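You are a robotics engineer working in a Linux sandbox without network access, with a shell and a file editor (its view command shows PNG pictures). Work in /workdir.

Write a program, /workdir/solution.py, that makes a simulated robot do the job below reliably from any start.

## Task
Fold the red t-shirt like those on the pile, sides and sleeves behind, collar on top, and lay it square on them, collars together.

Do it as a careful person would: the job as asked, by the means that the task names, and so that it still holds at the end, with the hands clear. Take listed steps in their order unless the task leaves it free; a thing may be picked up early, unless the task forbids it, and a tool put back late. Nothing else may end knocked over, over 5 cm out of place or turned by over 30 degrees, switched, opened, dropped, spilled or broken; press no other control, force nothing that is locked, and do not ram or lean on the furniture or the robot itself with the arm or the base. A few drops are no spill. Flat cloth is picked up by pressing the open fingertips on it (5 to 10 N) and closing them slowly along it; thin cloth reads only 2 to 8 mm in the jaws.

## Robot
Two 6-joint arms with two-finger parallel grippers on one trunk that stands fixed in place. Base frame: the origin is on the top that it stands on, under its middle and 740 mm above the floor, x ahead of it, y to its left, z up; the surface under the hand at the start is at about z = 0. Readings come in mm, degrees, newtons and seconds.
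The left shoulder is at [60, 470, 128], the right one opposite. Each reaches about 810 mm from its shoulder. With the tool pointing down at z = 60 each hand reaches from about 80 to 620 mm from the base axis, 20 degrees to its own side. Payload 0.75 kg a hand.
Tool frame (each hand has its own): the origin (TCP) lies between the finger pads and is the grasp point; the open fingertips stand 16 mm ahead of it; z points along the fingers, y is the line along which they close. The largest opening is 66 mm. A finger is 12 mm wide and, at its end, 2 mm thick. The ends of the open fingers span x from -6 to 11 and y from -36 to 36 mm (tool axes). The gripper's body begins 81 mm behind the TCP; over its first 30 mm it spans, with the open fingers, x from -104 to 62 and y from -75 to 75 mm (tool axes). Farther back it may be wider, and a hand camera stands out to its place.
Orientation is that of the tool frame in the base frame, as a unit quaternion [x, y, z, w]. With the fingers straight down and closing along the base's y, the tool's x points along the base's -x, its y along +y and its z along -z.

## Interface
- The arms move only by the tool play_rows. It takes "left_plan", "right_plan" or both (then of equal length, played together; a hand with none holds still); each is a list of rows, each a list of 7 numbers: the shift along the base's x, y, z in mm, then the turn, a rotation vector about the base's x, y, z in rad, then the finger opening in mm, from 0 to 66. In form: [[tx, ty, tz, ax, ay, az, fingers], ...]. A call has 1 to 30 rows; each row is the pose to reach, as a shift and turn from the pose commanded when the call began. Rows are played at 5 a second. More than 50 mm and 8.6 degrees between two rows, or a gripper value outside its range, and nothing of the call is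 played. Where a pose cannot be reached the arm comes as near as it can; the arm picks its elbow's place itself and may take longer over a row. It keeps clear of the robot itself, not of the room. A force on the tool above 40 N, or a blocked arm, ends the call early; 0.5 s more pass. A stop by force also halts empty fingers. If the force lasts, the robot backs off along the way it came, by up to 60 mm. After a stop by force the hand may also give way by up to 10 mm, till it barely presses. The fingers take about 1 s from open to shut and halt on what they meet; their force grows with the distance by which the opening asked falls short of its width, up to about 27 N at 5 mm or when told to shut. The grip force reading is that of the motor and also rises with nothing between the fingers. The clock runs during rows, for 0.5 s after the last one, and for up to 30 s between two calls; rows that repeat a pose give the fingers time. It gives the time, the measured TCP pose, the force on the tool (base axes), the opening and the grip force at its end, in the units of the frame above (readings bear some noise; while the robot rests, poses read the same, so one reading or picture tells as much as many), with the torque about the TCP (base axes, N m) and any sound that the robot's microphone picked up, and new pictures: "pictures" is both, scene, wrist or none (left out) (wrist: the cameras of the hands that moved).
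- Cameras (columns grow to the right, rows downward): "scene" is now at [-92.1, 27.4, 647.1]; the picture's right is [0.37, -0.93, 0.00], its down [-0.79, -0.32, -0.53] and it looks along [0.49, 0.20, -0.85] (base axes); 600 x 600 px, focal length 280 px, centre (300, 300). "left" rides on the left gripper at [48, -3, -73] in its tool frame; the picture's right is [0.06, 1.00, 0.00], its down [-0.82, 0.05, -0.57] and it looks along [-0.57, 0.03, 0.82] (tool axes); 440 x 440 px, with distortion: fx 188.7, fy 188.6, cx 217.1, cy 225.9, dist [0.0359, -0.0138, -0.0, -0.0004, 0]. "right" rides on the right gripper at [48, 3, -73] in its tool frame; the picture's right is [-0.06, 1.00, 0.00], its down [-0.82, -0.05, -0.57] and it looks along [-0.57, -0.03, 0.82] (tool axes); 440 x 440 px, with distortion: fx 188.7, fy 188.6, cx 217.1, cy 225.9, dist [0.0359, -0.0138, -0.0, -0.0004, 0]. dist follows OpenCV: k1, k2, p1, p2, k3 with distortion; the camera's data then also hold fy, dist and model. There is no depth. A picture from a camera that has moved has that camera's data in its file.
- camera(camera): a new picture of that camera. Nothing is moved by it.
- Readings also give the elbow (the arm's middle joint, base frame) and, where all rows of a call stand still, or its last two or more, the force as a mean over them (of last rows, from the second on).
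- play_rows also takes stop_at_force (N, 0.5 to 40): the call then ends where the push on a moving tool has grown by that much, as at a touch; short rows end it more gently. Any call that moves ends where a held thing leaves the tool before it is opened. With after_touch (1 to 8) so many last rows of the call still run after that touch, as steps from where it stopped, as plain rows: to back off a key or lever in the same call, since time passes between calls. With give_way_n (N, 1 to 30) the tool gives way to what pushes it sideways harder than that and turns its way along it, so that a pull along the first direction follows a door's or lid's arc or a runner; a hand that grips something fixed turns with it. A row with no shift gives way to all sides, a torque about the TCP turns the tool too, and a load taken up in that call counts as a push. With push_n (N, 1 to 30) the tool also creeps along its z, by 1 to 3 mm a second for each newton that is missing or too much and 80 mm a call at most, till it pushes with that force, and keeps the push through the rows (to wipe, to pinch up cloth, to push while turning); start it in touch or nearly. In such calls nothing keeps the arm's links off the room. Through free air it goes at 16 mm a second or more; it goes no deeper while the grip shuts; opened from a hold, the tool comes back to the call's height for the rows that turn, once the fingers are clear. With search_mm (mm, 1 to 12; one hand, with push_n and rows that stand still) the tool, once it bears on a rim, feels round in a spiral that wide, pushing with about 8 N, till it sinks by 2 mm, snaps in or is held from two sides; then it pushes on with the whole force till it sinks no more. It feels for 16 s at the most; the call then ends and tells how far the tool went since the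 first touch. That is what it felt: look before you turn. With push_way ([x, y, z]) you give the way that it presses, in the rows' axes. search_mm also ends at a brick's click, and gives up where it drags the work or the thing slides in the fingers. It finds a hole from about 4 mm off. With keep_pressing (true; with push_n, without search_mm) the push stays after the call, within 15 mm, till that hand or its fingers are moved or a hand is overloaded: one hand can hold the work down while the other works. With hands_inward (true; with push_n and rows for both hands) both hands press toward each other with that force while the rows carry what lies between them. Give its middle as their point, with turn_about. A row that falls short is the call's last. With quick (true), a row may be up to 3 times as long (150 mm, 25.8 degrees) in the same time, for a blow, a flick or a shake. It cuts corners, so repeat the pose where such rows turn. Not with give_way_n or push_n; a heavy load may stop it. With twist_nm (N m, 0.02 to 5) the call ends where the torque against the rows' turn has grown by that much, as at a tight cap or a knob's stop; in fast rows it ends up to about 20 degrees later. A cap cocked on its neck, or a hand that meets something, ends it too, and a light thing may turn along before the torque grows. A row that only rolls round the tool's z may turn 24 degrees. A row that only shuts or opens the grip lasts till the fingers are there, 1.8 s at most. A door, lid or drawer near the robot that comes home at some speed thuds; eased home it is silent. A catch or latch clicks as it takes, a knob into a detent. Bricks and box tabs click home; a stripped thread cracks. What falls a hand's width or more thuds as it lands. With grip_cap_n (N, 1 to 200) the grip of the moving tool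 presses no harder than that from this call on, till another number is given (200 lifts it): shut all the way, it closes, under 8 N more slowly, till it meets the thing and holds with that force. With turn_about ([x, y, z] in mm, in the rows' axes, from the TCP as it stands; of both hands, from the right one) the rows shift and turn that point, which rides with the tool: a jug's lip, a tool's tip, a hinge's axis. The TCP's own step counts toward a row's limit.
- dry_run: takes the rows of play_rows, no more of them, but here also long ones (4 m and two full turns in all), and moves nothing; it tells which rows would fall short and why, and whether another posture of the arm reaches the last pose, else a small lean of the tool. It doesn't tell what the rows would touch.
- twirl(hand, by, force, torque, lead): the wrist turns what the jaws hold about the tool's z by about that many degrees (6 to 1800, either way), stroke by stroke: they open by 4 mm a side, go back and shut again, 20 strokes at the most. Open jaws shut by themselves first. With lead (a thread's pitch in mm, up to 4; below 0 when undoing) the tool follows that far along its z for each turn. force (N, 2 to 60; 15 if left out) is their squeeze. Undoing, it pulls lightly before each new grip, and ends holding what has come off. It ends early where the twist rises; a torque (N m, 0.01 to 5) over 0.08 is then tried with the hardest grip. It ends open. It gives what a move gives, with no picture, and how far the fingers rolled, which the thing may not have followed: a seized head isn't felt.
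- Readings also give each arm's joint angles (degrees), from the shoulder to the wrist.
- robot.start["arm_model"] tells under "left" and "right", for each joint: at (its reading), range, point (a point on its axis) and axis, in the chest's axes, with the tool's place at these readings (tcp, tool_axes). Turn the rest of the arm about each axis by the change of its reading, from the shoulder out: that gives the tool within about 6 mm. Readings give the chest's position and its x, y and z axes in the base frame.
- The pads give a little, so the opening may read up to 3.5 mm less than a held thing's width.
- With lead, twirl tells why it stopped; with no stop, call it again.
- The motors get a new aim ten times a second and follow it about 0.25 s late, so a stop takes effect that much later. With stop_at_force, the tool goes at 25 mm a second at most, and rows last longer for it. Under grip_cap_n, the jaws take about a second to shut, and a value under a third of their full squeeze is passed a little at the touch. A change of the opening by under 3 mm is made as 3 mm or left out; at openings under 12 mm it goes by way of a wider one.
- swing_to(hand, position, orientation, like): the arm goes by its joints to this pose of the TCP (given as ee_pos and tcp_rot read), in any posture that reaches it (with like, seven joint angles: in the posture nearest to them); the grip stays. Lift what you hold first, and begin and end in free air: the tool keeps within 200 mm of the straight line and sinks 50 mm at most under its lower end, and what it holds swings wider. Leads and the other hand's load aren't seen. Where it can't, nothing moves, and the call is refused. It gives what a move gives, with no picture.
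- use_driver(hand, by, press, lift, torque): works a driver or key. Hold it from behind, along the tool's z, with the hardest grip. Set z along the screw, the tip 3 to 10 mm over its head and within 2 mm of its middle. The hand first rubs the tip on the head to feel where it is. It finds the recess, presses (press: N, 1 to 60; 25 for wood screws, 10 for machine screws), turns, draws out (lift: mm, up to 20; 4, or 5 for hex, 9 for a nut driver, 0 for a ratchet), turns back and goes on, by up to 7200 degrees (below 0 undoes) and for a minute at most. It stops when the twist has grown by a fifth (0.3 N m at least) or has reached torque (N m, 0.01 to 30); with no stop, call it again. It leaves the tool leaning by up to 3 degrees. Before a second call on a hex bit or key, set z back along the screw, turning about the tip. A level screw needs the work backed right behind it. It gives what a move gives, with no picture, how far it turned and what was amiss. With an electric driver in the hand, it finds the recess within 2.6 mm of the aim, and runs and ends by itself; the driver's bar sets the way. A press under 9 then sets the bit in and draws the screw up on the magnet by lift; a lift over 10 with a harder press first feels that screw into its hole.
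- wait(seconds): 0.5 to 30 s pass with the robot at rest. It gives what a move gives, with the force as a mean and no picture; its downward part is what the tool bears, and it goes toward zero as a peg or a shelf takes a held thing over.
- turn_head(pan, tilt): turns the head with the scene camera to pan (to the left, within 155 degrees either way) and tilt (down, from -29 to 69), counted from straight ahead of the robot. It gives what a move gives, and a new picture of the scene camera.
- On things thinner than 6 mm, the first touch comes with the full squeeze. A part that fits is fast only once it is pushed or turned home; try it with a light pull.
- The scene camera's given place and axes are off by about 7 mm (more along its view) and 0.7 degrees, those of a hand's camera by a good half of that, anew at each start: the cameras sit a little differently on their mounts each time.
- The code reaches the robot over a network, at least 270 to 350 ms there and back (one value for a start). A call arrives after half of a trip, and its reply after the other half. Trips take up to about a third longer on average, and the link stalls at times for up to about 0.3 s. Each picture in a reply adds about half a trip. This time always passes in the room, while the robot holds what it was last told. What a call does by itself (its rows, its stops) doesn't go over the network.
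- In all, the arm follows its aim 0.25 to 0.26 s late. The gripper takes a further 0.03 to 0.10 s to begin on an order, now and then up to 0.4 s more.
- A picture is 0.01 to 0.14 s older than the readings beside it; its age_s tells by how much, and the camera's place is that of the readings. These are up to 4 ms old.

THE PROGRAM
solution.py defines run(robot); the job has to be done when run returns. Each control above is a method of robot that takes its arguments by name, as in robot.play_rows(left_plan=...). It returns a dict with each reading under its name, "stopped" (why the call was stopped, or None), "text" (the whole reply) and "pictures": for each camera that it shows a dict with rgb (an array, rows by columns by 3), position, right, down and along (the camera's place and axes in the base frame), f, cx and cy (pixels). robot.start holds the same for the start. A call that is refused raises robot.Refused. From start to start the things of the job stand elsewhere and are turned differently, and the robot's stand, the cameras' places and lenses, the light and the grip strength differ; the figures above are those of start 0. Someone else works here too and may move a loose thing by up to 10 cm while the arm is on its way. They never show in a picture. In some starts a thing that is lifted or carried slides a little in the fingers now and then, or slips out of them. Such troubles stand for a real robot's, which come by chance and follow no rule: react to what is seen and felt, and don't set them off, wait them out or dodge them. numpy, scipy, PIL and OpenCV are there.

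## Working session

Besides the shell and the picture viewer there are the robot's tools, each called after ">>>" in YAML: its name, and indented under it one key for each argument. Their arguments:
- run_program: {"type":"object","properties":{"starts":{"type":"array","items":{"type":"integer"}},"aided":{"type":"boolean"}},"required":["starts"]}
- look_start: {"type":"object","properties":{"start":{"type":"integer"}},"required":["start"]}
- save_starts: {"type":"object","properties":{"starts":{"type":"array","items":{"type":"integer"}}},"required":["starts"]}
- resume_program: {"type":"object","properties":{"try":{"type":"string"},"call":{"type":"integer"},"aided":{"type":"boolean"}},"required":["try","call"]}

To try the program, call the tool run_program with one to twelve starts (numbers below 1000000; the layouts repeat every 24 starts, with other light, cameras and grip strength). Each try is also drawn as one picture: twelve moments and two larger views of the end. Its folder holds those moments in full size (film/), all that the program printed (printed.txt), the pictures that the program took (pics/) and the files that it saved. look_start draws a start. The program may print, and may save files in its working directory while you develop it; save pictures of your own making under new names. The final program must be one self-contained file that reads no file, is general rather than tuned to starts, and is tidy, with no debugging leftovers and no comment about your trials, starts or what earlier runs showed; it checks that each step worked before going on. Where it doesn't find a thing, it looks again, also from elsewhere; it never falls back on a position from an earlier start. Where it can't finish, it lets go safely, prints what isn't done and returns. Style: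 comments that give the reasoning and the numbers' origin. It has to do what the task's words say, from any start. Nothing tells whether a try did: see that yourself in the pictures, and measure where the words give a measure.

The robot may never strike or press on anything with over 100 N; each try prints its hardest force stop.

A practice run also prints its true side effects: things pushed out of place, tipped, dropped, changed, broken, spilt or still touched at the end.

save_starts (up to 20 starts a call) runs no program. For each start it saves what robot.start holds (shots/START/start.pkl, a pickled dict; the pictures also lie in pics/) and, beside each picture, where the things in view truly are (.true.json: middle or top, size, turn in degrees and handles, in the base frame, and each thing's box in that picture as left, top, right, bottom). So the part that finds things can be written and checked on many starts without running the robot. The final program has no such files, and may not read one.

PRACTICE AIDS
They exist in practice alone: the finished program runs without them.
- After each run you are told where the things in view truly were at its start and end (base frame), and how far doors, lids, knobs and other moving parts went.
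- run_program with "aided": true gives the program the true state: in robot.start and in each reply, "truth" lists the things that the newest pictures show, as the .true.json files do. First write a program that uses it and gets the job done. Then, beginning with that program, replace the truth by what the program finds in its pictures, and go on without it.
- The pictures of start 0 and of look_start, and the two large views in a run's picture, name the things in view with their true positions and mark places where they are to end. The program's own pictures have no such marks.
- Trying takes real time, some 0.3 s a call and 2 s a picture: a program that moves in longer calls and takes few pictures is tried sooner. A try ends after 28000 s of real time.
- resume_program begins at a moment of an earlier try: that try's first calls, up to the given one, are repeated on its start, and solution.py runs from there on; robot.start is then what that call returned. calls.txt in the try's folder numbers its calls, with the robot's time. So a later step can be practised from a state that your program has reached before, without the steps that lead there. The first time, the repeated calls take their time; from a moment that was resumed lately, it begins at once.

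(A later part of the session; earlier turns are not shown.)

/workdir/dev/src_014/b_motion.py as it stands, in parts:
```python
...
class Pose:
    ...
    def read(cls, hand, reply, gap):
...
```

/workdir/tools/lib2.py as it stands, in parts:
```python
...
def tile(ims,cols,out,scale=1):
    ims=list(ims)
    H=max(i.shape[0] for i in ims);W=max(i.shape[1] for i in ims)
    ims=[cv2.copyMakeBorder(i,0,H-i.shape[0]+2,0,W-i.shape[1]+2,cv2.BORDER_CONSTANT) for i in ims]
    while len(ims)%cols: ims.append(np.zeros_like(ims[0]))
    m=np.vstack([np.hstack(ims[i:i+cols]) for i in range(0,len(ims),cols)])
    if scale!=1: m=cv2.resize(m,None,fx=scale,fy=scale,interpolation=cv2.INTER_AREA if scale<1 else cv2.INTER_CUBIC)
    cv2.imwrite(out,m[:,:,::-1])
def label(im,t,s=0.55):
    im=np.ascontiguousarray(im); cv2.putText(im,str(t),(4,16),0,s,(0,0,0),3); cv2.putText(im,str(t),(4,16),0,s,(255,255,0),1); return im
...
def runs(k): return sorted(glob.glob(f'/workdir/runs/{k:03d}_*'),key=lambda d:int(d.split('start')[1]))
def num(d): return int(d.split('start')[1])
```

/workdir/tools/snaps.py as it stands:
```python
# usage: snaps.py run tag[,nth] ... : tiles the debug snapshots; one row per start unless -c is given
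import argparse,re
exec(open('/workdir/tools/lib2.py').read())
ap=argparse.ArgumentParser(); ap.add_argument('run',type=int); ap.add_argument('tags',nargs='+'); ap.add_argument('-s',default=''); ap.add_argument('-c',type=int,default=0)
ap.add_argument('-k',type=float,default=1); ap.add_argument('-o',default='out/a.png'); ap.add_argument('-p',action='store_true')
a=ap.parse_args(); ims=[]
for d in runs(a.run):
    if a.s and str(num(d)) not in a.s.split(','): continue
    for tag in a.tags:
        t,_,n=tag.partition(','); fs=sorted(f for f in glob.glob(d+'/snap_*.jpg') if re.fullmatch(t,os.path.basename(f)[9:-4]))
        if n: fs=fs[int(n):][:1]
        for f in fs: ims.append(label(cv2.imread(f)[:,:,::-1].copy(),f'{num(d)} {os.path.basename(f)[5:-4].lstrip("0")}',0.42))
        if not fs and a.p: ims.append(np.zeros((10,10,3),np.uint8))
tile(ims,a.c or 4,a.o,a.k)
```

View /workdir/out/a.png

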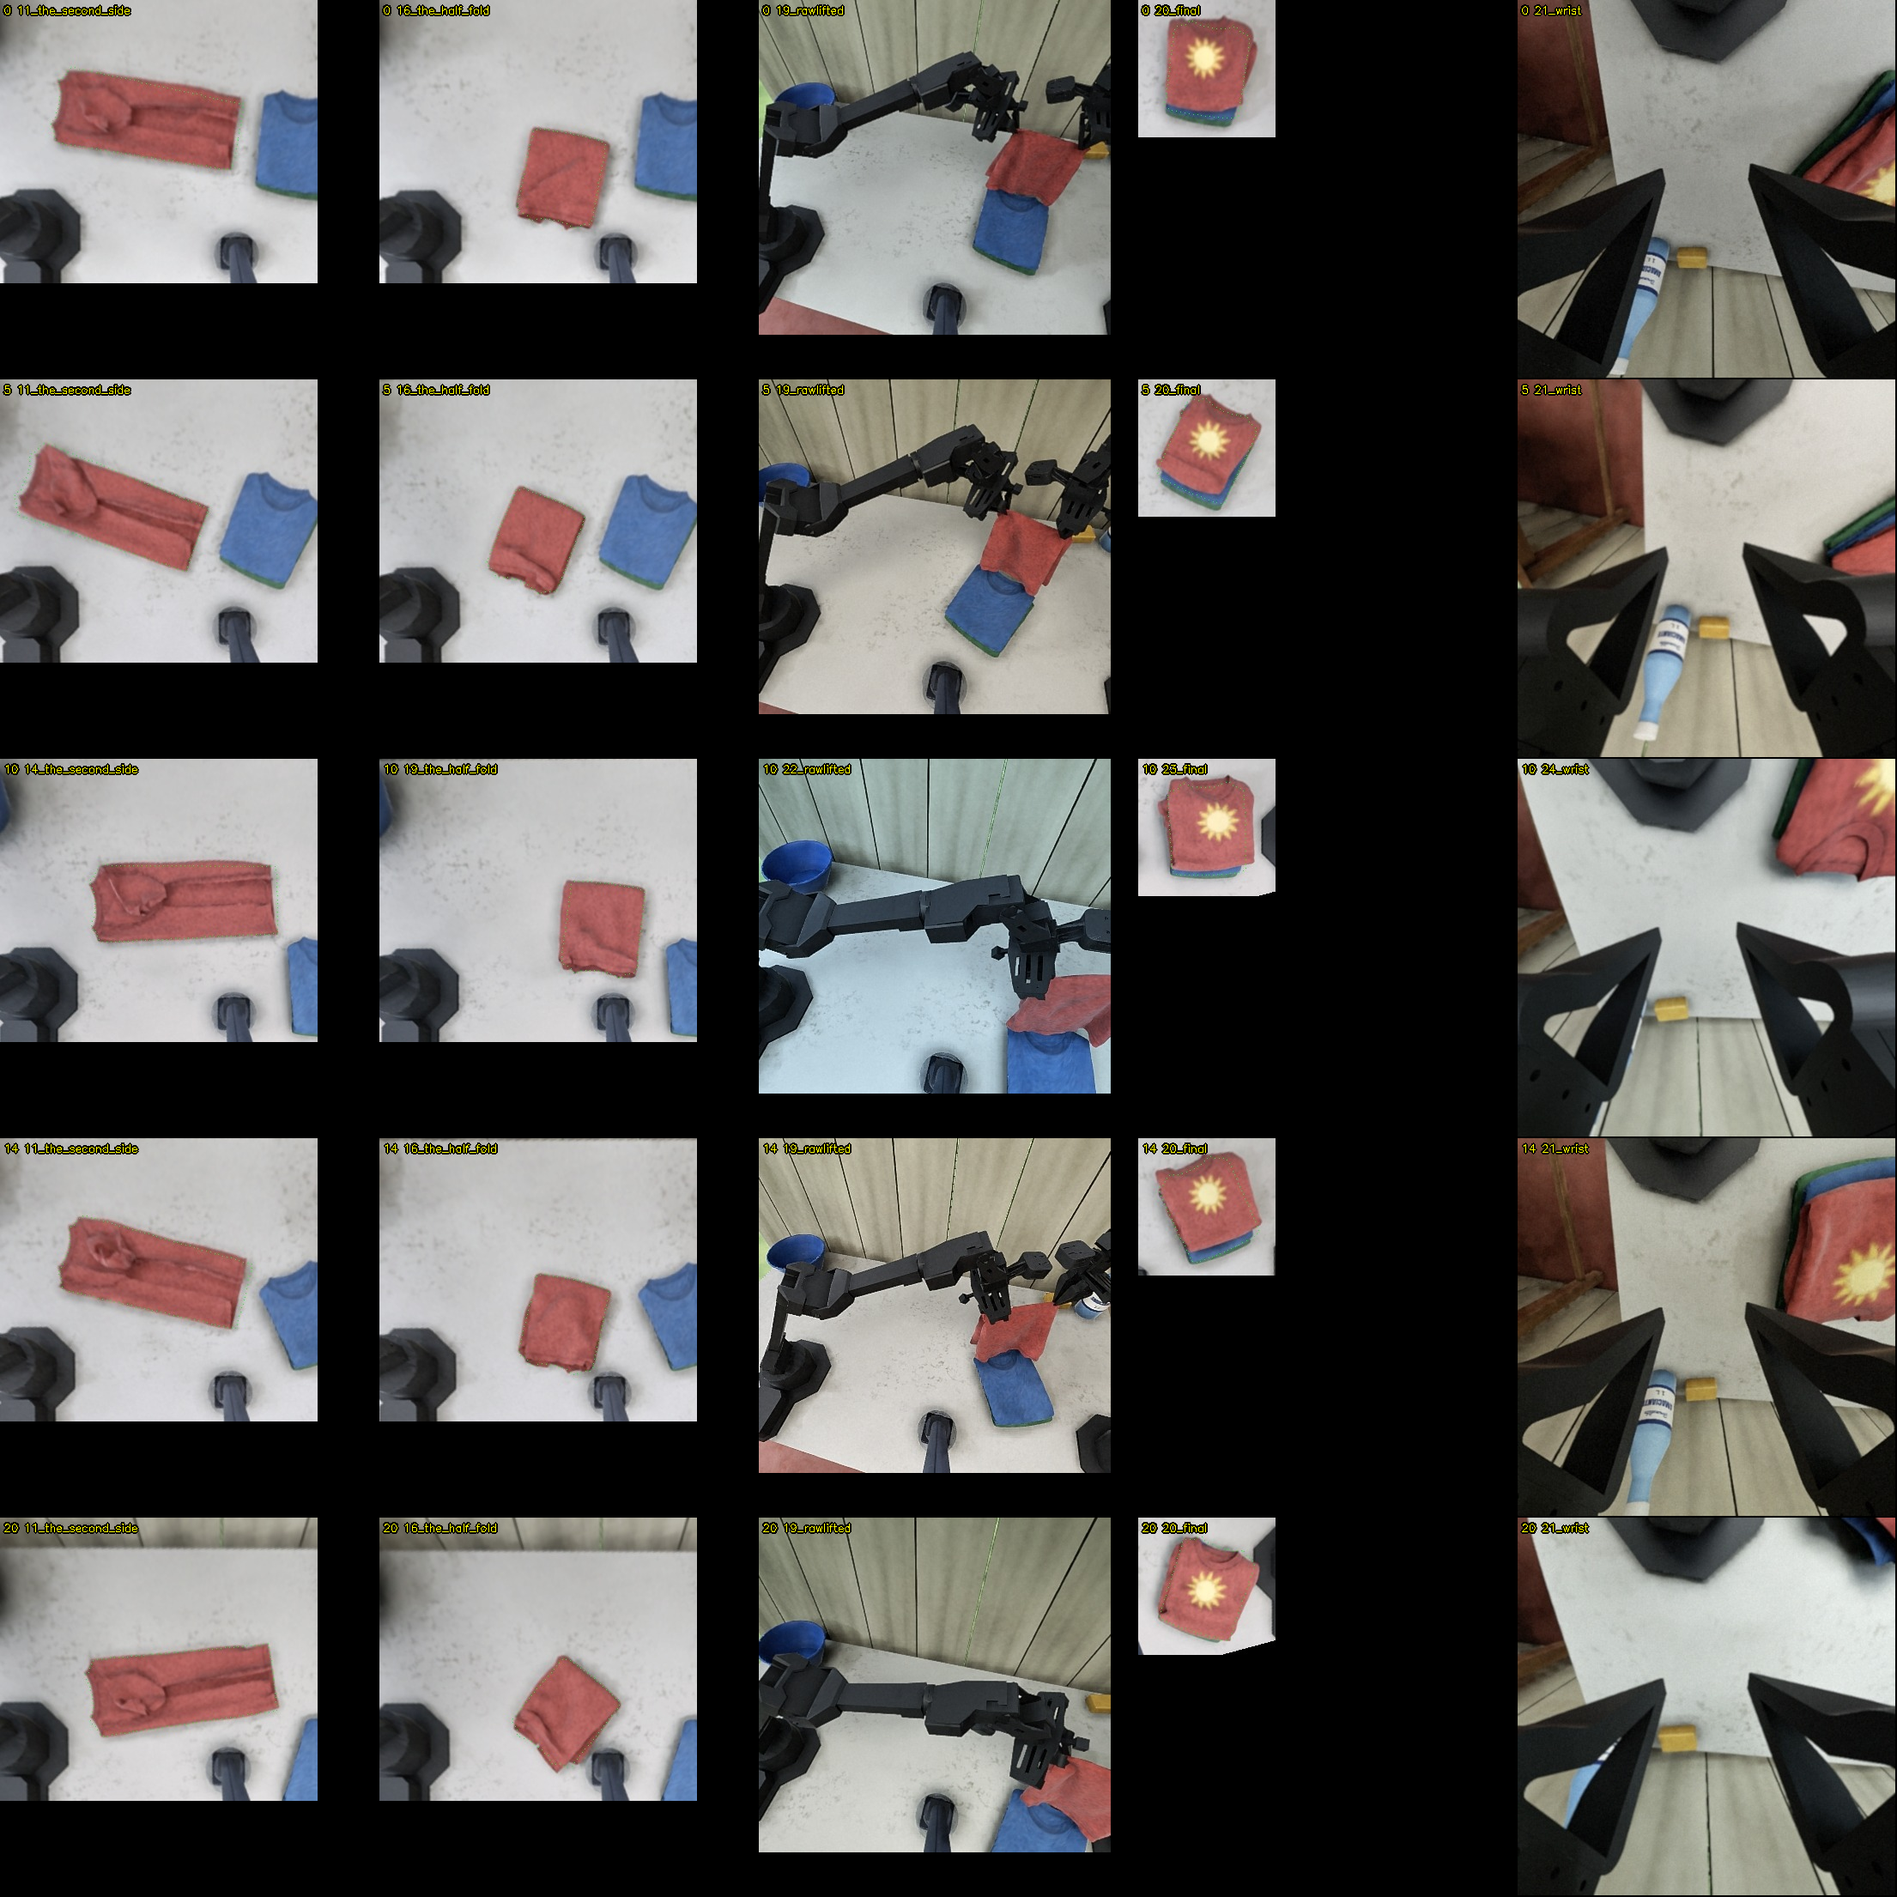

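```bash
cd /workdir; ls runs/014_start0 runs/014_start0/film; for s in 0 5 10 14 20; do echo "== $s $(grep -m1 table runs/014_start$s/log.txt | cut -c10-) $(sed -n 2p runs/014_start$s/log.txt| cut -c10-)"; grep -E "flap|see the second|see the half|halved|lifted|placed|leans|final|usual| end |PILE|slid" runs/014_start$s/log.txt | sed -E 's/real [0-9]+//; s/\.0//g' | cut -c1-250; done
```

```text
runs/014_start0:
calls.txt
film
film.png
log.txt
pics
printed.txt
snap_001_pinchl.jpg
snap_002_trail.jpg
snap_003_pinchr.jpg
snap_004_hem.jpg
snap_005_pinchr.jpg
snap_006_top.jpg
snap_007_pinchl.jpg
snap_008_the_first_side.jpg
snap_009_pinchr.jpg
snap_010_pinchl.jpg
snap_011_the_second_side.jpg
snap_012_the_second_side.jpg
snap_013_the_second_side.jpg
snap_014_pinchl.jpg
snap_015_pinchr.jpg
snap_016_the_half_fold.jpg
snap_017_pinchl.jpg
snap_018_pinchr.jpg
snap_019_rawlifted.jpg
snap_020_final.jpg
snap_021_wrist.jpg
solution.py
texts.txt

runs/014_start0/film:
00_0s.png
01_3s.png
02_19s.png
03_33s.png
04_49s.png
05_73s.png
06_88s.png
07_104s.png
08_115s.png
09_130s.png
10_154s.png
11_165s.png
== 0 table -80.0 666.0 pile [ 359. -161.] 172 {'firm': 0, 'final_lean': 35, 'bite': 30, 'fold_gap': 44}
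  0 #0 {'firm': 0, 'final_lean': 35, 'bite': 30, 'fold_gap': 44}
 92.8 #29 flap  l [330. 308.  34.] F[-1. -1.  4.] w3.2/10.2 r [329.   7.  26.] F[1. 3. 2.] w3/27.1 [[328, -5, 30], [258, 15, 19], [396, 319, 13], [329, 317, 32]] [367, 417, 2] 55
 97.9 #31 see the second side [361. 415.] -101 from [349. 424.] -96 4.7 [[-90, -84, -84, -82, -81], [86, 89, 92, 96, 90]] [[12, 17, 15], [430, 427, 425]]
111.1 #35 slid  l [162. 137.   2.] F[1. 9. 8.] w0/21.3 r [394.  20.   5.] F[ 6. 12. 12.] w0/19.9 [[485, 66, 15], [462, 10, 18], [173, 180, 12], [179, 109, 22]] [73, 163, 2] 29
114.7 #37 see the second side [ 63. 151.] -15 from [ 70. 145.] -16 3.5 [[-88, -85, -89, -91, -94], [85, 86, 87, 86, 79]] [[9, 11, 5], [431, 431, 439]]
114.7 #37 see the second side [ 63. 151.] -15 from [ 70. 145.] -16 3.5 [[-88, -85, -89, -91, -94], [85, 86, 87, 86, 79]] [[9, 11, 5], [431, 431, 439]]
132.8 #43 halved  l [123. 200.  29.] F[ 1. -0.  4.] w3/27.2 r [93. 75. 23.] F[  1. -21.  -0.] w2.5/26.3 [[118, 185, 67], [92, 115, 29], [192, 181, 12], [187, 101, 24]] [92, 163, 2] 67
136.8 #45 see the half fold [ 77. 137.] -11 from [ 72. 149.] -15 3.5 [[-94, -95, nan, nan, nan], [91, 89, nan, nan, nan]] [[8, 11, 3], [214, 217, 214]]
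154.3 #50 lifted  l [365. -96. 248.] F[-0. -1.  2.] w5.2/27.3 r [ 351. -228.  244.] F[10.  9.  6.] w5.5/26.8 [[347, -86, 67], [353, -217, 57], [360, -115, 106], [344, -175, 153]] [377, -119, 55] 276
159.6 #52 placed 180 187  l [188. -69.  70.] F[ 0. -4.  2.] w5/26.9 r [ 166. -208.   59.] F[-0.  0.  5.] w5.2/27.2 [[348, -81, 47], [323, -216, 50], [323, -110, 61], [276, -179, 46]] [373, -128, 41] 88
159.6 #52 leans [array([ 25., -16.]), array([37., 10.])]
164 #54 final [[-100, -94, -84], [107, 99, 85]] [[4, -6, -10], [203, 205, 193]]
164 #55 end  [[349, -82, 47], [324, -217, 49], [325, -111, 59], [277, -179, 46]] [374, -130, 40] 79
164 #55 usual [[-12, -14], [-3, 7]] utmost [[-4, 2], [-9, 11]]
== 5 table -122.0 626.0 pile [ 339. -124.] 157 {'firm': 30, 'final_lean': 50, 'bite': 30, 'fold_gap': 44}
  0 #0 {'firm': 30, 'final_lean': 50, 'bite': 30, 'fold_gap': 44}
 98.7 #30 flap  l [327. 383.  32.] F[-1. -2.  5.] w3.9/33 r [272.  86.  18.] F[ -2. -19.   1.] w2.8/32.9 [[258, 71, 22], [205, 92, 17], [402, 375, 11], [322, 384, 33]] [373, 475, 2] 56
103.1 #32 see the second side [377. 490.] -110 from [366. 496.] -108 4.2 [[-82, -81, -81, -82, -82], [82, 80, 83, 80, 81]] [[21, 27, 20], [436, 433, 434]]
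116.5 #36 slid  l [194. 199.   3.] F[-1.  7.  8.] w0/25 r [407.  48.   6.] F[-5. -4.  8.] w0/25.8 [[503, 81, 24], [481, 39, 17], [205, 253, 11], [183, 138, 30]] [105, 229, 2] 30
120.4 #38 see the second side [107. 225.] -23 from [105. 218.] -24 3.3 [[-84, -81, -82, -83, -85], [80, 78, 83, 83, 81]] [[5, 12, 12], [436, 425, 429]]
120.4 #38 see the second side [107. 225.] -23 from [105. 218.] -24 3.3 [[-84, -81, -82, -83, -85], [80, 78, 83, 83, 81]] [[5, 12, 12], [436, 425, 429]]
139.1 #44 halved  l [175. 265.  30.] F[-2. -1.  4.] w2.8/33.4 r [132. 148.  28.] F[ 1. -4.  4.] w2.8/32.3 [[135, 250, 31], [123, 195, 53], [226, 245, 8], [188, 124, 16]] [127, 217, 2] 55
143.2 #46 see the half fold [120. 218.] -22 from [116. 221.] -23 1.5 [[-88, -85, nan, nan, nan], [87, 88, nan, nan, nan]] [[4, 16, 10], [212, 216, 217]]
160.6 #51 lifted  l [359. -67. 241.] F[-8. 13. -8.] w5/32.6 r [ 312. -182.  239.] F[ 9. 12.  5.] w5.6/33.2 [[346, -76, 52], [314, -165, 48], [358, -82, 112], [306, -186, 141]] [352, -143, 46] 261
165.8 #53 placed 177 185  l [198.  12.  66.] F[-1.  9.  0.] w5/33.3 r [ 144. -108.   60.] F[-0.  3.  3.] w5.6/33.3 [[326, -56, 49], [294, -151, 47], [295, -54, 68], [218, -137, 53]] [328, -133, 43] 82
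165.8 #53 leans [array([ 23., -21.]), array([48., -2.])]
169.9 #55 final [[-86, -89, -97], [92, 76, 68]] [[-3, 4, -4], [197, 203, 194]]
169.9 #56 end  [[327, -58, 48], [294, -152, 46], [297, -56, 68], [218, -137, 54]] [329, -135, 43] 77
169.9 #56 usual [[-4, -15], [-1, -16]] utmost [[-3, 2], [-6, 21]]
== 10 table -132.0 614.0 pile [ 174. -210.] -178 {'firm': 30, 'final_lean': 35, 'bite': 30, 'fold_gap': 44}
  0 #0 {'firm': 30, 'final_lean': 35, 'bite': 30, 'fold_gap': 44}
113.3 #35 flap  l [252. 219.  30.] F[ 1. -3.  4.] w2.9/27 r [314. -77.  21.] F[ 3. 10. -4.] w2.5/26.7 [[316, -83, 24], [262, -83, 18], [320, 245, 14], [254, 223, 29]] [261, 326, 2] 49
117.2 #37 see the second side [263. 331.] -89 from [242. 336.] -85 4.7 [[-89, -86, -86, -81, -81], [90, 91, 91, 94, 86]] [[7, 15, 16], [430, 424, 421]]
129.8 #41 slid  l [172.  35.   7.] F[-2. 11.  8.] w0/19.6 r [429. -34.   2.] F[-11. -12.   8.] w0/14.2 [[506, 38, 24], [497, -17, 18], [174, 81, 12], [186, 5, 28]] [87, 33, 2] 37
133.8 #43 see the second side [76. 33.] -5 from [80. 22.] -4 3.6 [[-88, -85, -88, -88, -89], [86, 86, 87, 88, 80]] [[6, 12, 13], [436, 427, 437]]
133.8 #43 see the second side [76. 33.] -5 from [80. 22.] -4 3.6 [[-88, -85, -88, -88, -89], [86, 86, 87, 88, 80]] [[6, 12, 13], [436, 427, 437]]
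151.7 #49 halved  l [128.  96.  22.] F[2. 8. 0.] w2.2/27.5 r [118. -31.  28.] F[0. 0. 4.] w2.9/27 [[115, 84, 11], [105, 8, 32], [194, 87, 10], [202, 10, 21]] [110, 38, 2] 45
155.6 #51 see the half fold [95. 33.] -7 from [86. 32.] -5 3.5 [[-88, -88, nan, nan, nan], [97, 102, nan, nan, nan]] [[4, 13, 7], [216, 215, 212]]
173.2 #56 lifted  l [ 168. -136.  239.] F[ -4.  22. -10.] w4.1/26.4 r [ 181. -283.  249.] F[3. 6. 4.] w5.4/27.2 [[149, -124, 45], [191, -265, 56], [175, -175, 103], [173, -229, 110]] [195, -234, 41] 265
178.8 #58 placed 179 186  l [ -15. -146.   60.] F[ 1. 10.  2.] w4/26.8 r [  -9. -290.   59.] F[ 1. -1.  3.] w5.2/27.1 [[139, -114, 38], [161, -258, 48], [118, -169, 71], [116, -220, 47]] [183, -214, 42] 79
178.8 #58 leans [array([ -6., -15.]), array([35.,  1.])]
183.8 #60 final [[-110, -93, -88], [111, 104, 103]] [[-9, -4, -10], [201, 205, 199]]
183.8 #61 end  [[140, -113, 34], [162, -258, 47], [121, -169, 69], [117, -220, 46]] [186, -215, 41] 78
183.8 #61 usual [[-10, -14], [-4, 17]] utmost [[-1, 2], [-17, 4]]
== 14 table -130.0 610.0 pile [ 278. -127.] -155 {'firm': 30, 'final_lean': 35, 'bite': 24, 'fold_gap': 38}
  0 #0 {'firm': 30, 'final_lean': 35, 'bite': 24, 'fold_gap': 38}
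 97.1 #29 flap  l [307. 300.  32.] F[ 0. -1.  5.] w2.4/13.2 r [279.  -2.  20.] F[0. 2. 4.] w2.8/32.8 [[280, -34, 22], [219, -5, 17], [359, 310, 6], [325, 277, 26]] [353, 382, 2] 49
103 #31 see the second side [341. 393.] -105 from [341. 414.] -104 3.8 [[-90, -86, -86, -84, -82], [90, 88, 84, 89, 87]] [[10, 13, 7], [424, 421, 420]]
116.2 #35 slid  l [163. 131.   4.] F[-0. 11.  8.] w0/25.8 r [396.  11.  -2.] F[-13. -14.   7.] w0/24.1 [[481, 41, 18], [456, -6, 17], [139, 149, 6], [178, 106, 25]] [68, 145, 2] 42
119.8 #37 see the second side [ 56. 143.] -16 from [ 70. 137.] -16 2.9 [[-91, -86, -84, -85, -87], [87, 87, 84, 85, 83]] [[13, 14, 4], [429, 426, 433]]
119.8 #37 see the second side [ 56. 143.] -16 from [ 70. 137.] -16 2.9 [[-91, -86, -84, -85, -87], [87, 87, 84, 85, 83]] [[13, 14, 4], [429, 426, 433]]
138.2 #43 halved  l [117. 195.  27.] F[-2.  8. -1.] w2.8/32.6 r [85. 66. 21.] F[ -1. -14.   1.] w3.1/32.8 [[84, 165, 44], [77, 77, 10], [150, 151, 5], [178, 111, 25]] [79, 145, 2] 50
141.9 #45 see the half fold [ 60. 136.] -13 from [ 66. 140.] -16 2 [[-89, -89, nan, nan, nan], [90, 86, nan, nan, nan]] [[15, 14, 6], [211, 216, 212]]
159.9 #50 lifted  l [245. -64. 241.] F[ -6.  17. -11.] w3.9/33 r [ 304. -193.  242.] F[8. 9. 5.] w2.9/33 [[254, -76, 36], [291, -226, 54], [288, -117, 79], [267, -142, 130]] [291, -131, 31] 261
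165.2 #52 placed 178 188  l [  81. -141.   56.] F[ 2. 19.  0.] w3.7/33.8 r [ 138. -278.   55.] F[-3. -3. -4.] w2.8/33.3 [[245, -79, 51], [275, -238, 44], [253, -134, 61], [216, -166, 53]] [292, -130, 33] 78
165.2 #52 leans [array([ 18., -16.]), array([ 0., 20.])]
169.9 #54 final [[-86, -87, -78], [120, 110, 99]] [[-15, 0, -1], [187, 195, 196]]
169.9 #55 end  [[246, -80, 48], [275, -240, 45], [256, -135, 60], [216, -167, 53]] [293, -133, 30] 78
169.9 #55 usual [[-11, -22], [2, 20]] utmost [[-7, 2], [-3, 11]]
== 20 table -218.0 534.0 pile [ 109. -255.] 162 {'firm': 30, 'final_lean': 35, 'bite': 30, 'fold_gap': 44}
  0 #0 {'firm': 30, 'final_lean': 35, 'bite': 30, 'fold_gap': 44}
101.6 #31 flap  l [176. 223.  27.] F[-0. -1.  5.] w3.5/28.4 r [272. -71.  22.] F[2. 7. 1.] w3/28.2 [[256, -98, 23], [211, -95, 15], [223, 247, 5], [172, 212, 25]] [180, 312, 2] 49
105.7 #33 see the second side [178. 337.] -83 from [184. 342.] -85 1.6 [[-91, -84, -82, -83, -79], [89, 86, 82, 83, 74]] [[14, 15, 4], [440, 435, 434]]
117.5 #37 slid  l [133. 138.   6.] F[0. 8. 8.] w0/21.4 r [310. -60.   2.] F[-8. -8.  9.] w0/20 [[395, -78, 13], [369, -96, 15], [130, 157, 6], [116, 83, 27]] [54, 172, 2] 30
121.2 #39 see the second side [ 49. 181.] -38 from [ 51. 176.] -36 1.7 [[-93, -83, -80, -80, -80], [88, 84, 82, 81, 75]] [[11, 12, 2], [440, 435, 438]]
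121.2 #39 see the second side [ 49. 181.] -38 from [ 51. 176.] -36 1.7 [[-93, -83, -80, -80, -80], [88, 84, 82, 81, 75]] [[11, 12, 2], [440, 435, 438]]
140.4 #45 halved  l [118. 200.  28.] F[-4.  5.  3.] w2.2/27.4 r [ 49. 106.  12.] F[-1. 21. -2.] w3/28.1 [[83, 160, 40], [58, 146, 36], [148, 143, 5], [117, 69, 24]] [72, 157, 2] 48
144.8 #47 see the half fold [ 58. 178.] -39 from [ 57. 175.] -38 3.7 [[-98, -87, nan, nan, nan], [89, 93, nan, nan, nan]] [[-6, 17, 10], [213, 215, 215]]
163.4 #52 lifted  l [ 128. -186.  243.] F[-2. 17. -7.] w6.8/17.7 r [  92. -318.  254.] F[1. 7. 6.] w6.5/28.2 [[103, -224, 59], [81, -308, 60], [116, -239, 129], [77, -301, 167]] [112, -277, 66] 274
169 #54 placed 182 188  l [ -47. -128.   59.] F[-0. 18. -0.] w6.5/17.1 r [ -88. -258.   60.] F[ 7. -5.  3.] w6.2/27.9 [[98, -195, 46], [63, -302, 48], [48, -214, 59], [-22, -265, 50]] [88, -250, 44] 81
169 #54 leans [array([-23., -10.]), array([ 34., -11.])]
174 #56 final [[-100, -100, -96], [103, 96, 91]] [[8, 17, 16], [218, 222, 217]]
174 #57 end  [[99, -195, 46], [63, -302, 47], [49, -215, 58], [-22, -265, 50]] [89, -251, 43] 81
174 #57 usual [[10, 2], [-10, 6]] utmost [[-1, 2], [-4, 9]]
```

```bash
cd /workdir; python3 -c "
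from PIL import Image
im=Image.open('runs/014_start0/film.png'); print(im.size)
"; ls runs/014_start0/pics | tail -3; python3 - <<'E'
from PIL import Image
ims=[Image.open(f'/workdir/runs/014_start{s}/film.png') for s in (0,14,20)]
w,h=ims[0].size
print(w,h)
E
```

```text
(1280, 1000)
068_scene.png
069_right.json
069_right.png
1280 1000
```

View /workdir/runs/014_start0/film.png

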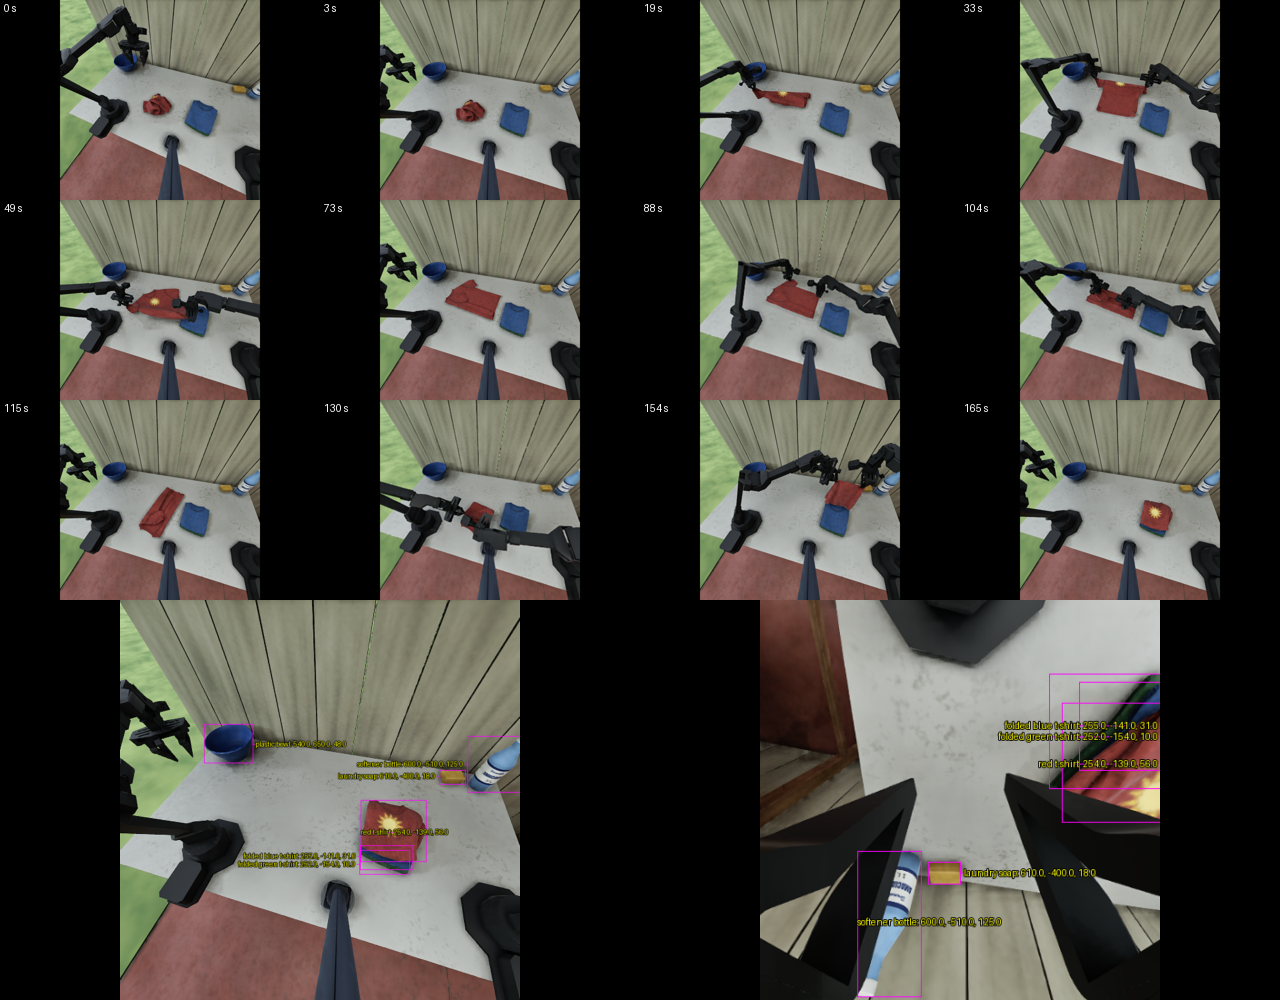

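```bash
cd /workdir; cat tools/lib2.py; cat > tools/ends.py <<'E'
# usage: ends.py run [starts]: zooms on the pile in the last scene picture before any restart
import argparse
exec(open('/workdir/tools/lib2.py').read())
import re
ap=argparse.ArgumentParser(); ap.add_argument('run',type=int); ap.add_argument('-s',default=''); ap.add_argument('-c',type=int,default=4); ap.add_argument('-o',default='out/a.png')
a=ap.parse_args(); ims=[]
for d in runs(a.run):
    if a.s and str(num(d)) not in a.s.split(','): continue
    for f in sorted(glob.glob(d+'/snap_*final.jpg')):
        im=cv2.imread(f)[:,:,::-1].copy(); ims.append(label(cv2.resize(im,None,fx=2.6,fy=2.6,interpolation=cv2.INTER_CUBIC),str(num(d)),0.6))
tile(ims,a.c,a.o,1)
E
python3 tools/ends.py 14 -c 3; ls runs/014_start5/pics | sed -n 1,200p | tr '\n' ' ' | cut -c1-600
```

```text
import json,glob,sys,os,pickle
def log(*a): print(*a)
for _f in sorted(glob.glob('/workdir/src/[a-y]_*.py')): exec(compile(open(_f).read(),_f,'exec'))
def load(f):
    f=f[:-4] if f.endswith('.png') else f
    c=json.load(open(f+'.json')); c['rgb']=cv2.imread(f+'.png')[:,:,::-1].copy()
    return c
def show(v,crop=(700,-200,620,-380),edge=True):
    im=np.clip(v.rgb*200,0,255).astype(np.uint8); im[~v.seen]=0
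    im[~v.known]=(im[~v.known]*0.6+np.array([0,50,0])).astype(np.uint8)
    if edge and v.cloth is not None:
        cs=cv2.findContours(v.cloth.astype(np.uint8),cv2.RETR_LIST,cv2.CHAIN_APPROX_NONE)[0]; cv2.drawContours(im,cs,-1,(0,255,255),1)
    return im
def crop(im,x1=700,x0=-200,y1=620,y0=-380):
    a=to_cell([x1,y1]).astype(int); b=to_cell([x0,y0]).astype(int); return im[max(a[1],0):b[1],max(a[0],0):b[0]].copy()
def dot(im,p,col=(255,255,0),r=3): cv2.circle(im,tuple(to_cell(p).round().astype(int)),r,col,-1)
def line(im,P,col=(0,255,0),closed=False): cv2.polylines(im,[np.round(16*to_cell(np.array(P,float))).astype(np.int32)],closed,col,1,cv2.LINE_AA,4)
def tile(ims,cols,out,scale=1):
    ims=list(ims)
    H=max(i.shape[0] for i in ims);W=max(i.shape[1] for i in ims)
    ims=[cv2.copyMakeBorder(i,0,H-i.shape[0]+2,0,W-i.shape[1]+2,cv2.BORDER_CONSTANT) for i in ims]
    while len(ims)%cols: ims.append(np.zeros_like(ims[0]))
    m=np.vstack([np.hstack(ims[i:i+cols]) for i in range(0,len(ims),cols)])
    if scale!=1: m=cv2.resize(m,None,fx=scale,fy=scale,interpolation=cv2.INTER_AREA if scale<1 else cv2.INTER_CUBIC)
    cv2.imwrite(out,m[:,:,::-1])
def label(im,t,s=0.55):
    im=np.ascontiguousarray(im); cv2.putText(im,str(t),(4,16),0,s,(0,0,0),3); cv2.putText(im,str(t),(4,16),0,s,(255,255,0),1); return im
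def truth_of(n):
    T={}
    for m in [k for k in map(int,os.listdir('/workdir/shots')) if k%24==n%24]:
        for g in glob.glob(f'/workdir/shots/{m}/pics/*.true.json'):
            for t in json.load(open(g))['things']: T[t['name']]=t
    return T
def runs(k): return sorted(glob.glob(f'/workdir/runs/{k:03d}_*'),key=lambda d:int(d.split('start')[1]))
def num(d): return int(d.split('start')[1])
000_left.json 000_left.png 000_right.json 000_right.png 000_scene.json 000_scene.png 001_scene.json 001_scene.png 002_scene.json 002_scene.png 003_left.json 003_left.png 006_scene.json 006_scene.png 007_right.json 007_right.png 011_scene.json 011_scene.png 013_right.json 013_right.png 019_scene.json 019_scene.png 021_left.json 021_left.png 032_scene.json 032_scene.png 033_left.json 033_left.png 033_right.json 033_right.png 036_left.json 036_left.png 042_scene.json 042_scene.png 050_scene.json 050_scene.png 051_left.json 051_left.png 051_right.json 051_right.png 054_right.json 054_right.png 060
```

View /workdir/out/a.png

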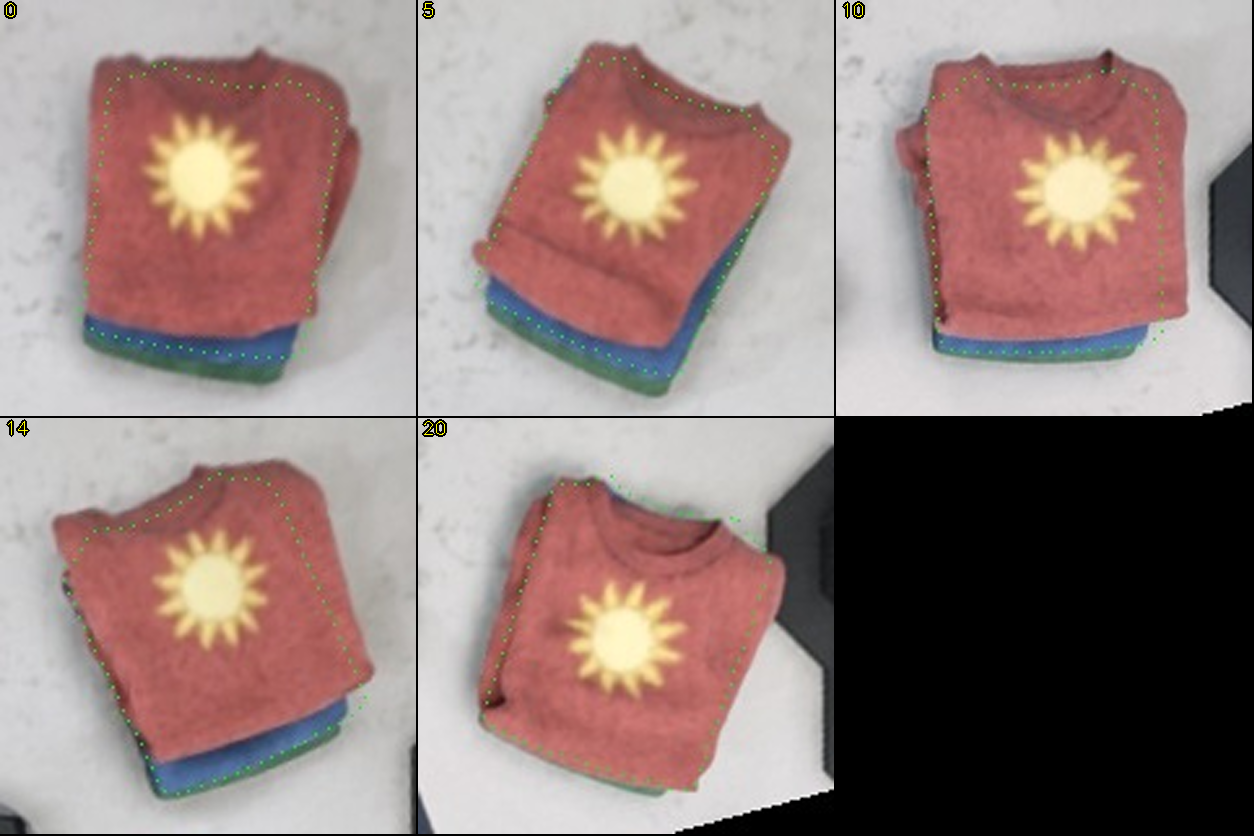

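```bash
cd /workdir; for s in 4 17; do echo "=== $s"; grep -vE "firm|pinched" runs/014_start$s/log.txt | sed -E 's/real [0-9]+//; s/\.0//g; s/F\[[^]]*\]//g' | cut -c1-200 | head -60; done; python3 tools/snaps.py 014 'trail|hem|pinch.' -s 4 -c 8 -k 0.75
```

```text
=== 4
  0 #0 layout 4 key 3
  3.5 #2 table -194 560 pile [ 178. -224.] 174
  6.3 #3 pinch left [ 83. 319.] closing -117 yaw -37 [-22.  17.] guess [0. 0.] shift [  2. -12.]
 17.6 #5 trailed  l [272. 490. 130.]  w2.3/33 [[329, 189, 13], [388, 69, 11], [271, 50, 3], [278, 474, 131]] [354, 282, 16] 142
 20.4 #6 pinch right [381.  94.] closing 124 yaw 34 [17. 12.] guess [ 1. -5.] shift [ 5. -7.]
 31.8 #9 away 435  l [462. 353.  80.]  w2.1/32.8 r [459. -88.  93.]  w3/33.2 [[360, 57, 6], [449, -96, 101], [205, -14, 2], [472, 346, 83]] [277, 233, 2] 118
 31.8 #9 hem [477. -99.] 62 5.3
 31.8 #9 top [261. 240.] -38 -1 1.6
 36 #11 pinch right [209. -12.] closing 38 yaw -52 [0. 0.] guess [ 4. -6.] shift [12. -2.]
 51 #14 away 435  l [464. 353.  81.]  w2.1/32.9 r [461. -89.  94.]  w3.2/9.6 [[220, 257, 2], [210, -33, 11], [459, -96, 97], [475, 347, 83]] [406, 119, 6] 112
 51 #14 hem [195. 108.] 3 2.7
 55.1 #16 pinch right [217.  28.] closing 93 yaw 3 [0. 0.] guess [10. -3.] shift [ 8. -5.]
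 66.5 #19 toward 425  l [169. 310.  46.]  w2.1/32.9 r [ 166. -119.  100.]  w3/32.7 [[268, -5, 2], [168, -137, 76], [482, -54, 11], [184, 304, 48]] [397, 195, 2] 114
 66.5 #19 top [399. 203.] -137 1 1.4
 71.4 #21 pinch left [428.  98.] closing 121 yaw -149 [0. 0.] guess [ 2. -9.] shift None
 71.4 #21 SETBACK the cloth is not where it was seen
 79.2 #24 pinch left [151. 288.] closing -59 yaw 31 [0. 0.] guess [  2. -11.] shift [  0. -15.]
 90.3 #26 trailed  l [271. 491. 130.]  w3.2/33.4 [[347, 268, 1], [296, 112, 2], [360, 74, 9], [274, 478, 140]] [382, 331, 2] 147
 93.1 #27 pinch right [343.  89.] closing 113 yaw 33 [12.  8.] guess [ 6. -6.] shift [ 4. -4.]
104.7 #30 away 435  l [466. 351.  80.]  w3.2/32.9 r [461. -89.  89.]  w3.2/33 [[197, 260, 2], [194, -31, 12], [469, -94, 95], [468, 342, 89]] [526, 118, 2] 108
104.7 #30 hem [183. 119.] 1 1.2
109 #32 pinch right [203.  39.] closing 91 yaw 1 [0. 0.] guess [ 9. -4.] shift [13. -2.]
118.8 #35 pinch right [208.  39.] closing 91 yaw 1 [0. 0.] guess [10. -3.] shift [12. -7.]
124.9 #38 pinch right [213.  39.] closing 91 yaw 1 [0. 0.] guess [10. -4.] shift [ 12. -14.]
129.7 #39 SETBACK the fingers shut on nothing
136.1 #42 pinch left [170. 222.] closing -36 yaw 54 [0. 0.] guess [  1. -14.] shift [ -1. -14.]
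147.6 #44 trailed  l [271. 493. 130.]  w3.6/32.9 [[267, 486, 131], [284, 371, 2], [249, 36, 8], [294, 285, 7]] [351, 103, 28] 148
150.3 #45 pinch right [308.  81.] closing 147 yaw 57 [4. 6.] guess [ 7. -6.] shift [-1. -4.]
161.2 #48 away 435  l [461. 352.  81.]  w3.6/32.8 r [463. -90.  86.]  w3/32.9 [[456, 344, 78], [320, 182, 15], [411, -95, 50], [307, 172, 6]] [431, -54, 2] 112
161.2 #48 hem [452. 336.] -44 5.2
161.2 #48 top [418. -62.] 39 -1 5
165.7 #50 pinch right [313. 176.] closing -22 yaw 68 [13. 32.] guess [ 4. -6.] shift [ -2. -10.]
177 #53 away 285  l [459. 279.  87.]  w3.6/33.1 r [454. -14.  87.]  w3.4/25 [[455, 272, 84], [436, -17, 88], [248, -77, 2], [459, -17, 84]] [302, -59, 14] 106
177 #53 hem [402. -66.] 98 3.4
177 #53 top [490. 260.] -21 1 5
182.6 #55 pinch right [244. -12.] closing 18 yaw -72 [0. 0.] guess [10. -5.] shift [ 6. -9.]
194 #58 away 420  l [460. 345.  78.]  w3.4/33 r [461. -79.  91.]  w3.8/33.4 [[456, 337, 76], [362, 218, 2], [456, -107, 3], [422, 142, 7]] [496, -52, 45] 111
194 #58 hem [534. 191.] 174 5.2
194 #58 top [495.  22.] 147 -1 4.4
198.6 #60 pinch right [414. -29.] closing -4 yaw -94 [0. 0.] guess [ 4. -5.] shift [10.  1.]
210.5 #63 away 428  l [459. 342.  81.]  w3.6/32.8 r [453. -79.  95.]  w4.8/33 [[455, 334, 79], [387, 155, 2], [473, -137, 49], [444, 131, 7]] [508, -57, 51] 116
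210.5 #63 hem [454.  28.] 31 4.8
210.5 #63 top [498. 318.] -6 1 4.4
215 #65 pinch right [403. 153.] closing -16 yaw 64 [15. 32.] guess [ 1. -6.] shift [ 5. 26.]
226.8 #68 away 248  l [460. 264.  84.]  w3.4/33.5 r [461.   5.  87.]  w2.3/33 [[457, 258, 82], [455, 5, 80], [258, -49, 21], [395, 177, 5]] [213, 116, 2] 99
226.8 #68 hem [407. -16.] 103 4.5
226.8 #68 top [268. 203.] -66 1 4.9
232.4 #70 pinch right [223. 103.] closing 25 yaw -65 [-3.  6.] guess [ 6. -7.] shift [10. -5.]
240.4 #71 SETBACK the shirt did not open
=== 17
  0 #0 layout 17 key 11
  3.3 #2 table -74 670 pile [ 337. -134.] 157
  6 #3 pinch left [198. 264.] closing -94 yaw -4 [0. 0.] guess [0. 0.] shift [-10. -10.]
 22 #6 trailed  l [284. 486. 128.]  w2.4/20.8 [[346, 368, 3], [351, 174, 2], [469, 146, 12], [276, 478, 129]] [325, 270, 30] 149
 25 #7 pinch right [396. 129.] closing 143 yaw 53 [17. 22.] guess [-4. -4.] shift [-12.  26.]
 35.9 #10 away 411  l [496. 405.  77.]  w2.4/20.8 r [498. -15.  90.]  w3.5/20.8 [[361, 163, 4], [469, -40, 17], [388, -4, 1], [488, 402, 79]] [405, 238, 4] 106
 35.9 #10 hem [570. 123.] -175 4.8
 35.9 #10 top [470. 342.] -21 1 4.3
 39.8 #12 pinch right [402.  -0.] closing 52 yaw -38 [4. 5.] guess [-11.  23.] shift [ 5. 11.]
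 53.2 #16 away 435  l [495. 416.  75.]  w2.4/20.6 r [501. -24.  92.]  w3.5/20.9 [[418, 111, 2], [506, -35, 10], [491, -16, 88], [488, 413, 77]] [492, 183, 2] 106
 53.2 #16 hem [590. 133.] -172 3.8
 53.2 #16 top [493. 357.] -11 1 4.4
 57.5 #18 pinch right [419. 114.] closing 22 yaw 74 [10. 34.] guess [-6. 20.] shift [-32.  34.]
 68.6 #21 away 359  l [497. 376.  73.]  w2.4/21.4 r [495.  15.  90.]  w2.4/20.4 [[498, 18, 78], [282, -10, 9], [266, 268, 8], [490, 373, 76]] [317, 356, 9] 109
 68.6 #21 hem [567. 216.] -175 4.3
 68.6 #21 top [557.  39.] 156 -1 3.7
 70.4 #22 SETBACK no corner of the shirt is within reach
 77.3 #25 pinch left [522. 404.] closing -149 yaw -59 [0. 0.] guess [-8. -4.] shift [-18. -12.]
 88.1 #27 trailed  l [289. 490. 126.]  w3.5/21 [[389, 225, 23], [430, 98, 11], [443, 150, 7], [261, 490, 138]] [378, 364, 2] 141
 91.2 #28 pinch right [432. 114.] closing 99 yaw 57 [19. 29.] guess [-17.  26.] shift [-1. 20.]
103 #31 away 435  l [497. 418.  80.]  w3.1/20.9 r [501. -27.  96.]  w3.1/21.6 [[497, 93, 40], [488, -33, 104], [236, 87, 6], [463, 407, 92]] [336, 328, 2] 111
103 #31 hem [576. 249.] -175 5.5
103 #31 top [336. 330.] -45 -1 1.1
109.1 #33 pinch right [257.  86.] closing 32 yaw -58 [-7. 12.] guess [-9. 20.] shift [-1.  6.]
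125.7 #37 away 435  l [497. 416.  75.]  w3.1/20.6 r [502. -27.  93.]  w3.5/6.7 [[248, 346, 2], [247, 47, 8], [489, -15, 91], [463, 404, 87]] [437, 212, 6] 107
125.7 #37 hem [247. 193.] 0 2.9
129.6 #39 pinch right [265. 112.] closing 90 yaw 20 [26. 10.] guess [-6. 13.] shift [-2. 13.]
146.2 #43 toward 425  l [202. 351.  54.]  w3.1/20.8 r [205. -86.  99.]  w3.5/5.4 [[315, 46, 2], [220, -134, 57], [493, 58, 9], [178, 348, 64]] [347, 271, 9] 111
146.2 #43 top [361. 276.] -121 1 2.1
151.3 #45 pinch left [418. 182.] closing 137 yaw -133 [0. 0.] guess [-13. -10.] shift [-15.  -8.]
164.8 #48 hung 384  l [568. 367. 379.]  w3.8/5.1 r [568. -17. 393.]  w2.8/4 [[592, 32, 151], [584, -11, 326], [601, 312, 254], [520, 293, 50]] [560, 384, 283] 390
170.5 #50 laid 388  l [278. 465.  13.]  w3.8/5.2 r [180.  90.  13.]  w3.1/4.9 [[418, 73, 2], [242, 69, 4], [368, 363, 21], [529, 315, 3]] [330, 462, 2] 35
174.8 #52 see the first side [339. 484.] -105 from [372. 478.] -108 7.5 [[-67, -74, -71, -64, -48], [179, 222, 205, 238, 163]] [[29, 31, 14], [326, 439, 424]]
174.8 #52 seen  [[417, 73, 2], [242, 71, 4], [371, 364, 20], [529, 315, 3]] [330, 462, 2] 32
174.8 #52 SETBACK the first side did not come out right
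181.6 #55 pinch left [200.  80.] closing 26 yaw 87 [0. 0.] guess [-10.  -7.] shift [-14.  -7.]
194.6 #58 trailed  l [281. 488. 126.]  w3.1/20.7 [[310, 406, 10], [258, 481, 98], [365, 209, 36], [288, 136, 2]] [479, 222, 7] 146
197.6 #59 pinch right [303. 147.] closing 34 yaw 105 [-9. 34.] guess [-8. 17.] shift [-16.  11.]
208.9 #62 away 396  l [498. 397.  79.]  w3.1/21.1 r [500.  -5.  91.]  w3.8/21 [[362, 254, 6], [468, 383, 56], [318, 258, 8], [510, 3, 97]] [388, 51, 2] 107
208.9 #62 hem [484. 385.] -43 5.7
208.9 #62 top [464. 376.] -41 1 4.4
213.2 #64 pinch right [366.  91.] closing 31 yaw 102 [-6. 27.] guess [-8. 18.] shift [-16.  10.]
229.8 #68 away 392  l [496. 397.  76.]  w3.1/20.8 r [497.  -4.  90.]  w2.8/8.9 [[442, 190, 31], [466, 369, 61], [374, 119, 5], [415, 83, 1]] [521, -7, 80] 99
229.8 #68 hem [581. 393.] 172 5.7
229.8 #68 top [406.  69.] 37 -1 4
235.6 #70 pinch right [397. 122.] closing -9 yaw -99 [ 6. 35.] guess [-13.  21.] shift [-9. 19.]
252.3 #74 away 345  l [496. 374.  77.]  w3.1/20.9 r [500.  18.  94.]  w3.1/9 [[507, 195, 18], [471, 340, 72], [494, 33, 93], [227, 219, 2]] [330, 35, 2] 103
252.3 #74 hem [374. 255.] -68 4.9
252.3 #74 top [421.  14.] 74 -1 4.6
256.3 #76 pinch right [249. 219.] closing -46 yaw 63 [19. 37.] guess [-12.  13.] shift [-14.  27.]
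273.2 #80 away 337  l [496. 371.  76.]  w3.1/21.1 r [501.  18.  89.]  w3.1/20.9 [[452, 250, 8], [477, 337, 65], [399, 199, 4], [509, 33, 102]] [428, 28, 2] 119
273.2 #80 hem [575. 154.] -170 5.4
273.2 #80 top [383. 136.] 8 -1 4.4
277.8 #82 pinch right [417.  70.] closing 25 yaw 96 [-3. 28.] guess [-9. 18.] shift [-19.  12.]
288.8 #85 away 370  l [497. 385.  78.]  w3.1/21.3 r [500.   6.  97.]  w2.8/21.1 [[464, 207, 9], [476, 351, 69], [407, 117, 4], [444, 141, 1]] [516, 0, 87] 105
288.8 #85 hem [505. 306.] -24 5.3
288.8 #85 top [521. 365.] -22 1 4.5
293.3 #87 pinch right [432. 122.] closing -12 yaw 78 [ 9. 41.] guess [-14.  22.] shift [-18.  36.]
302.7 #89 SETBACK the shirt did not open
```

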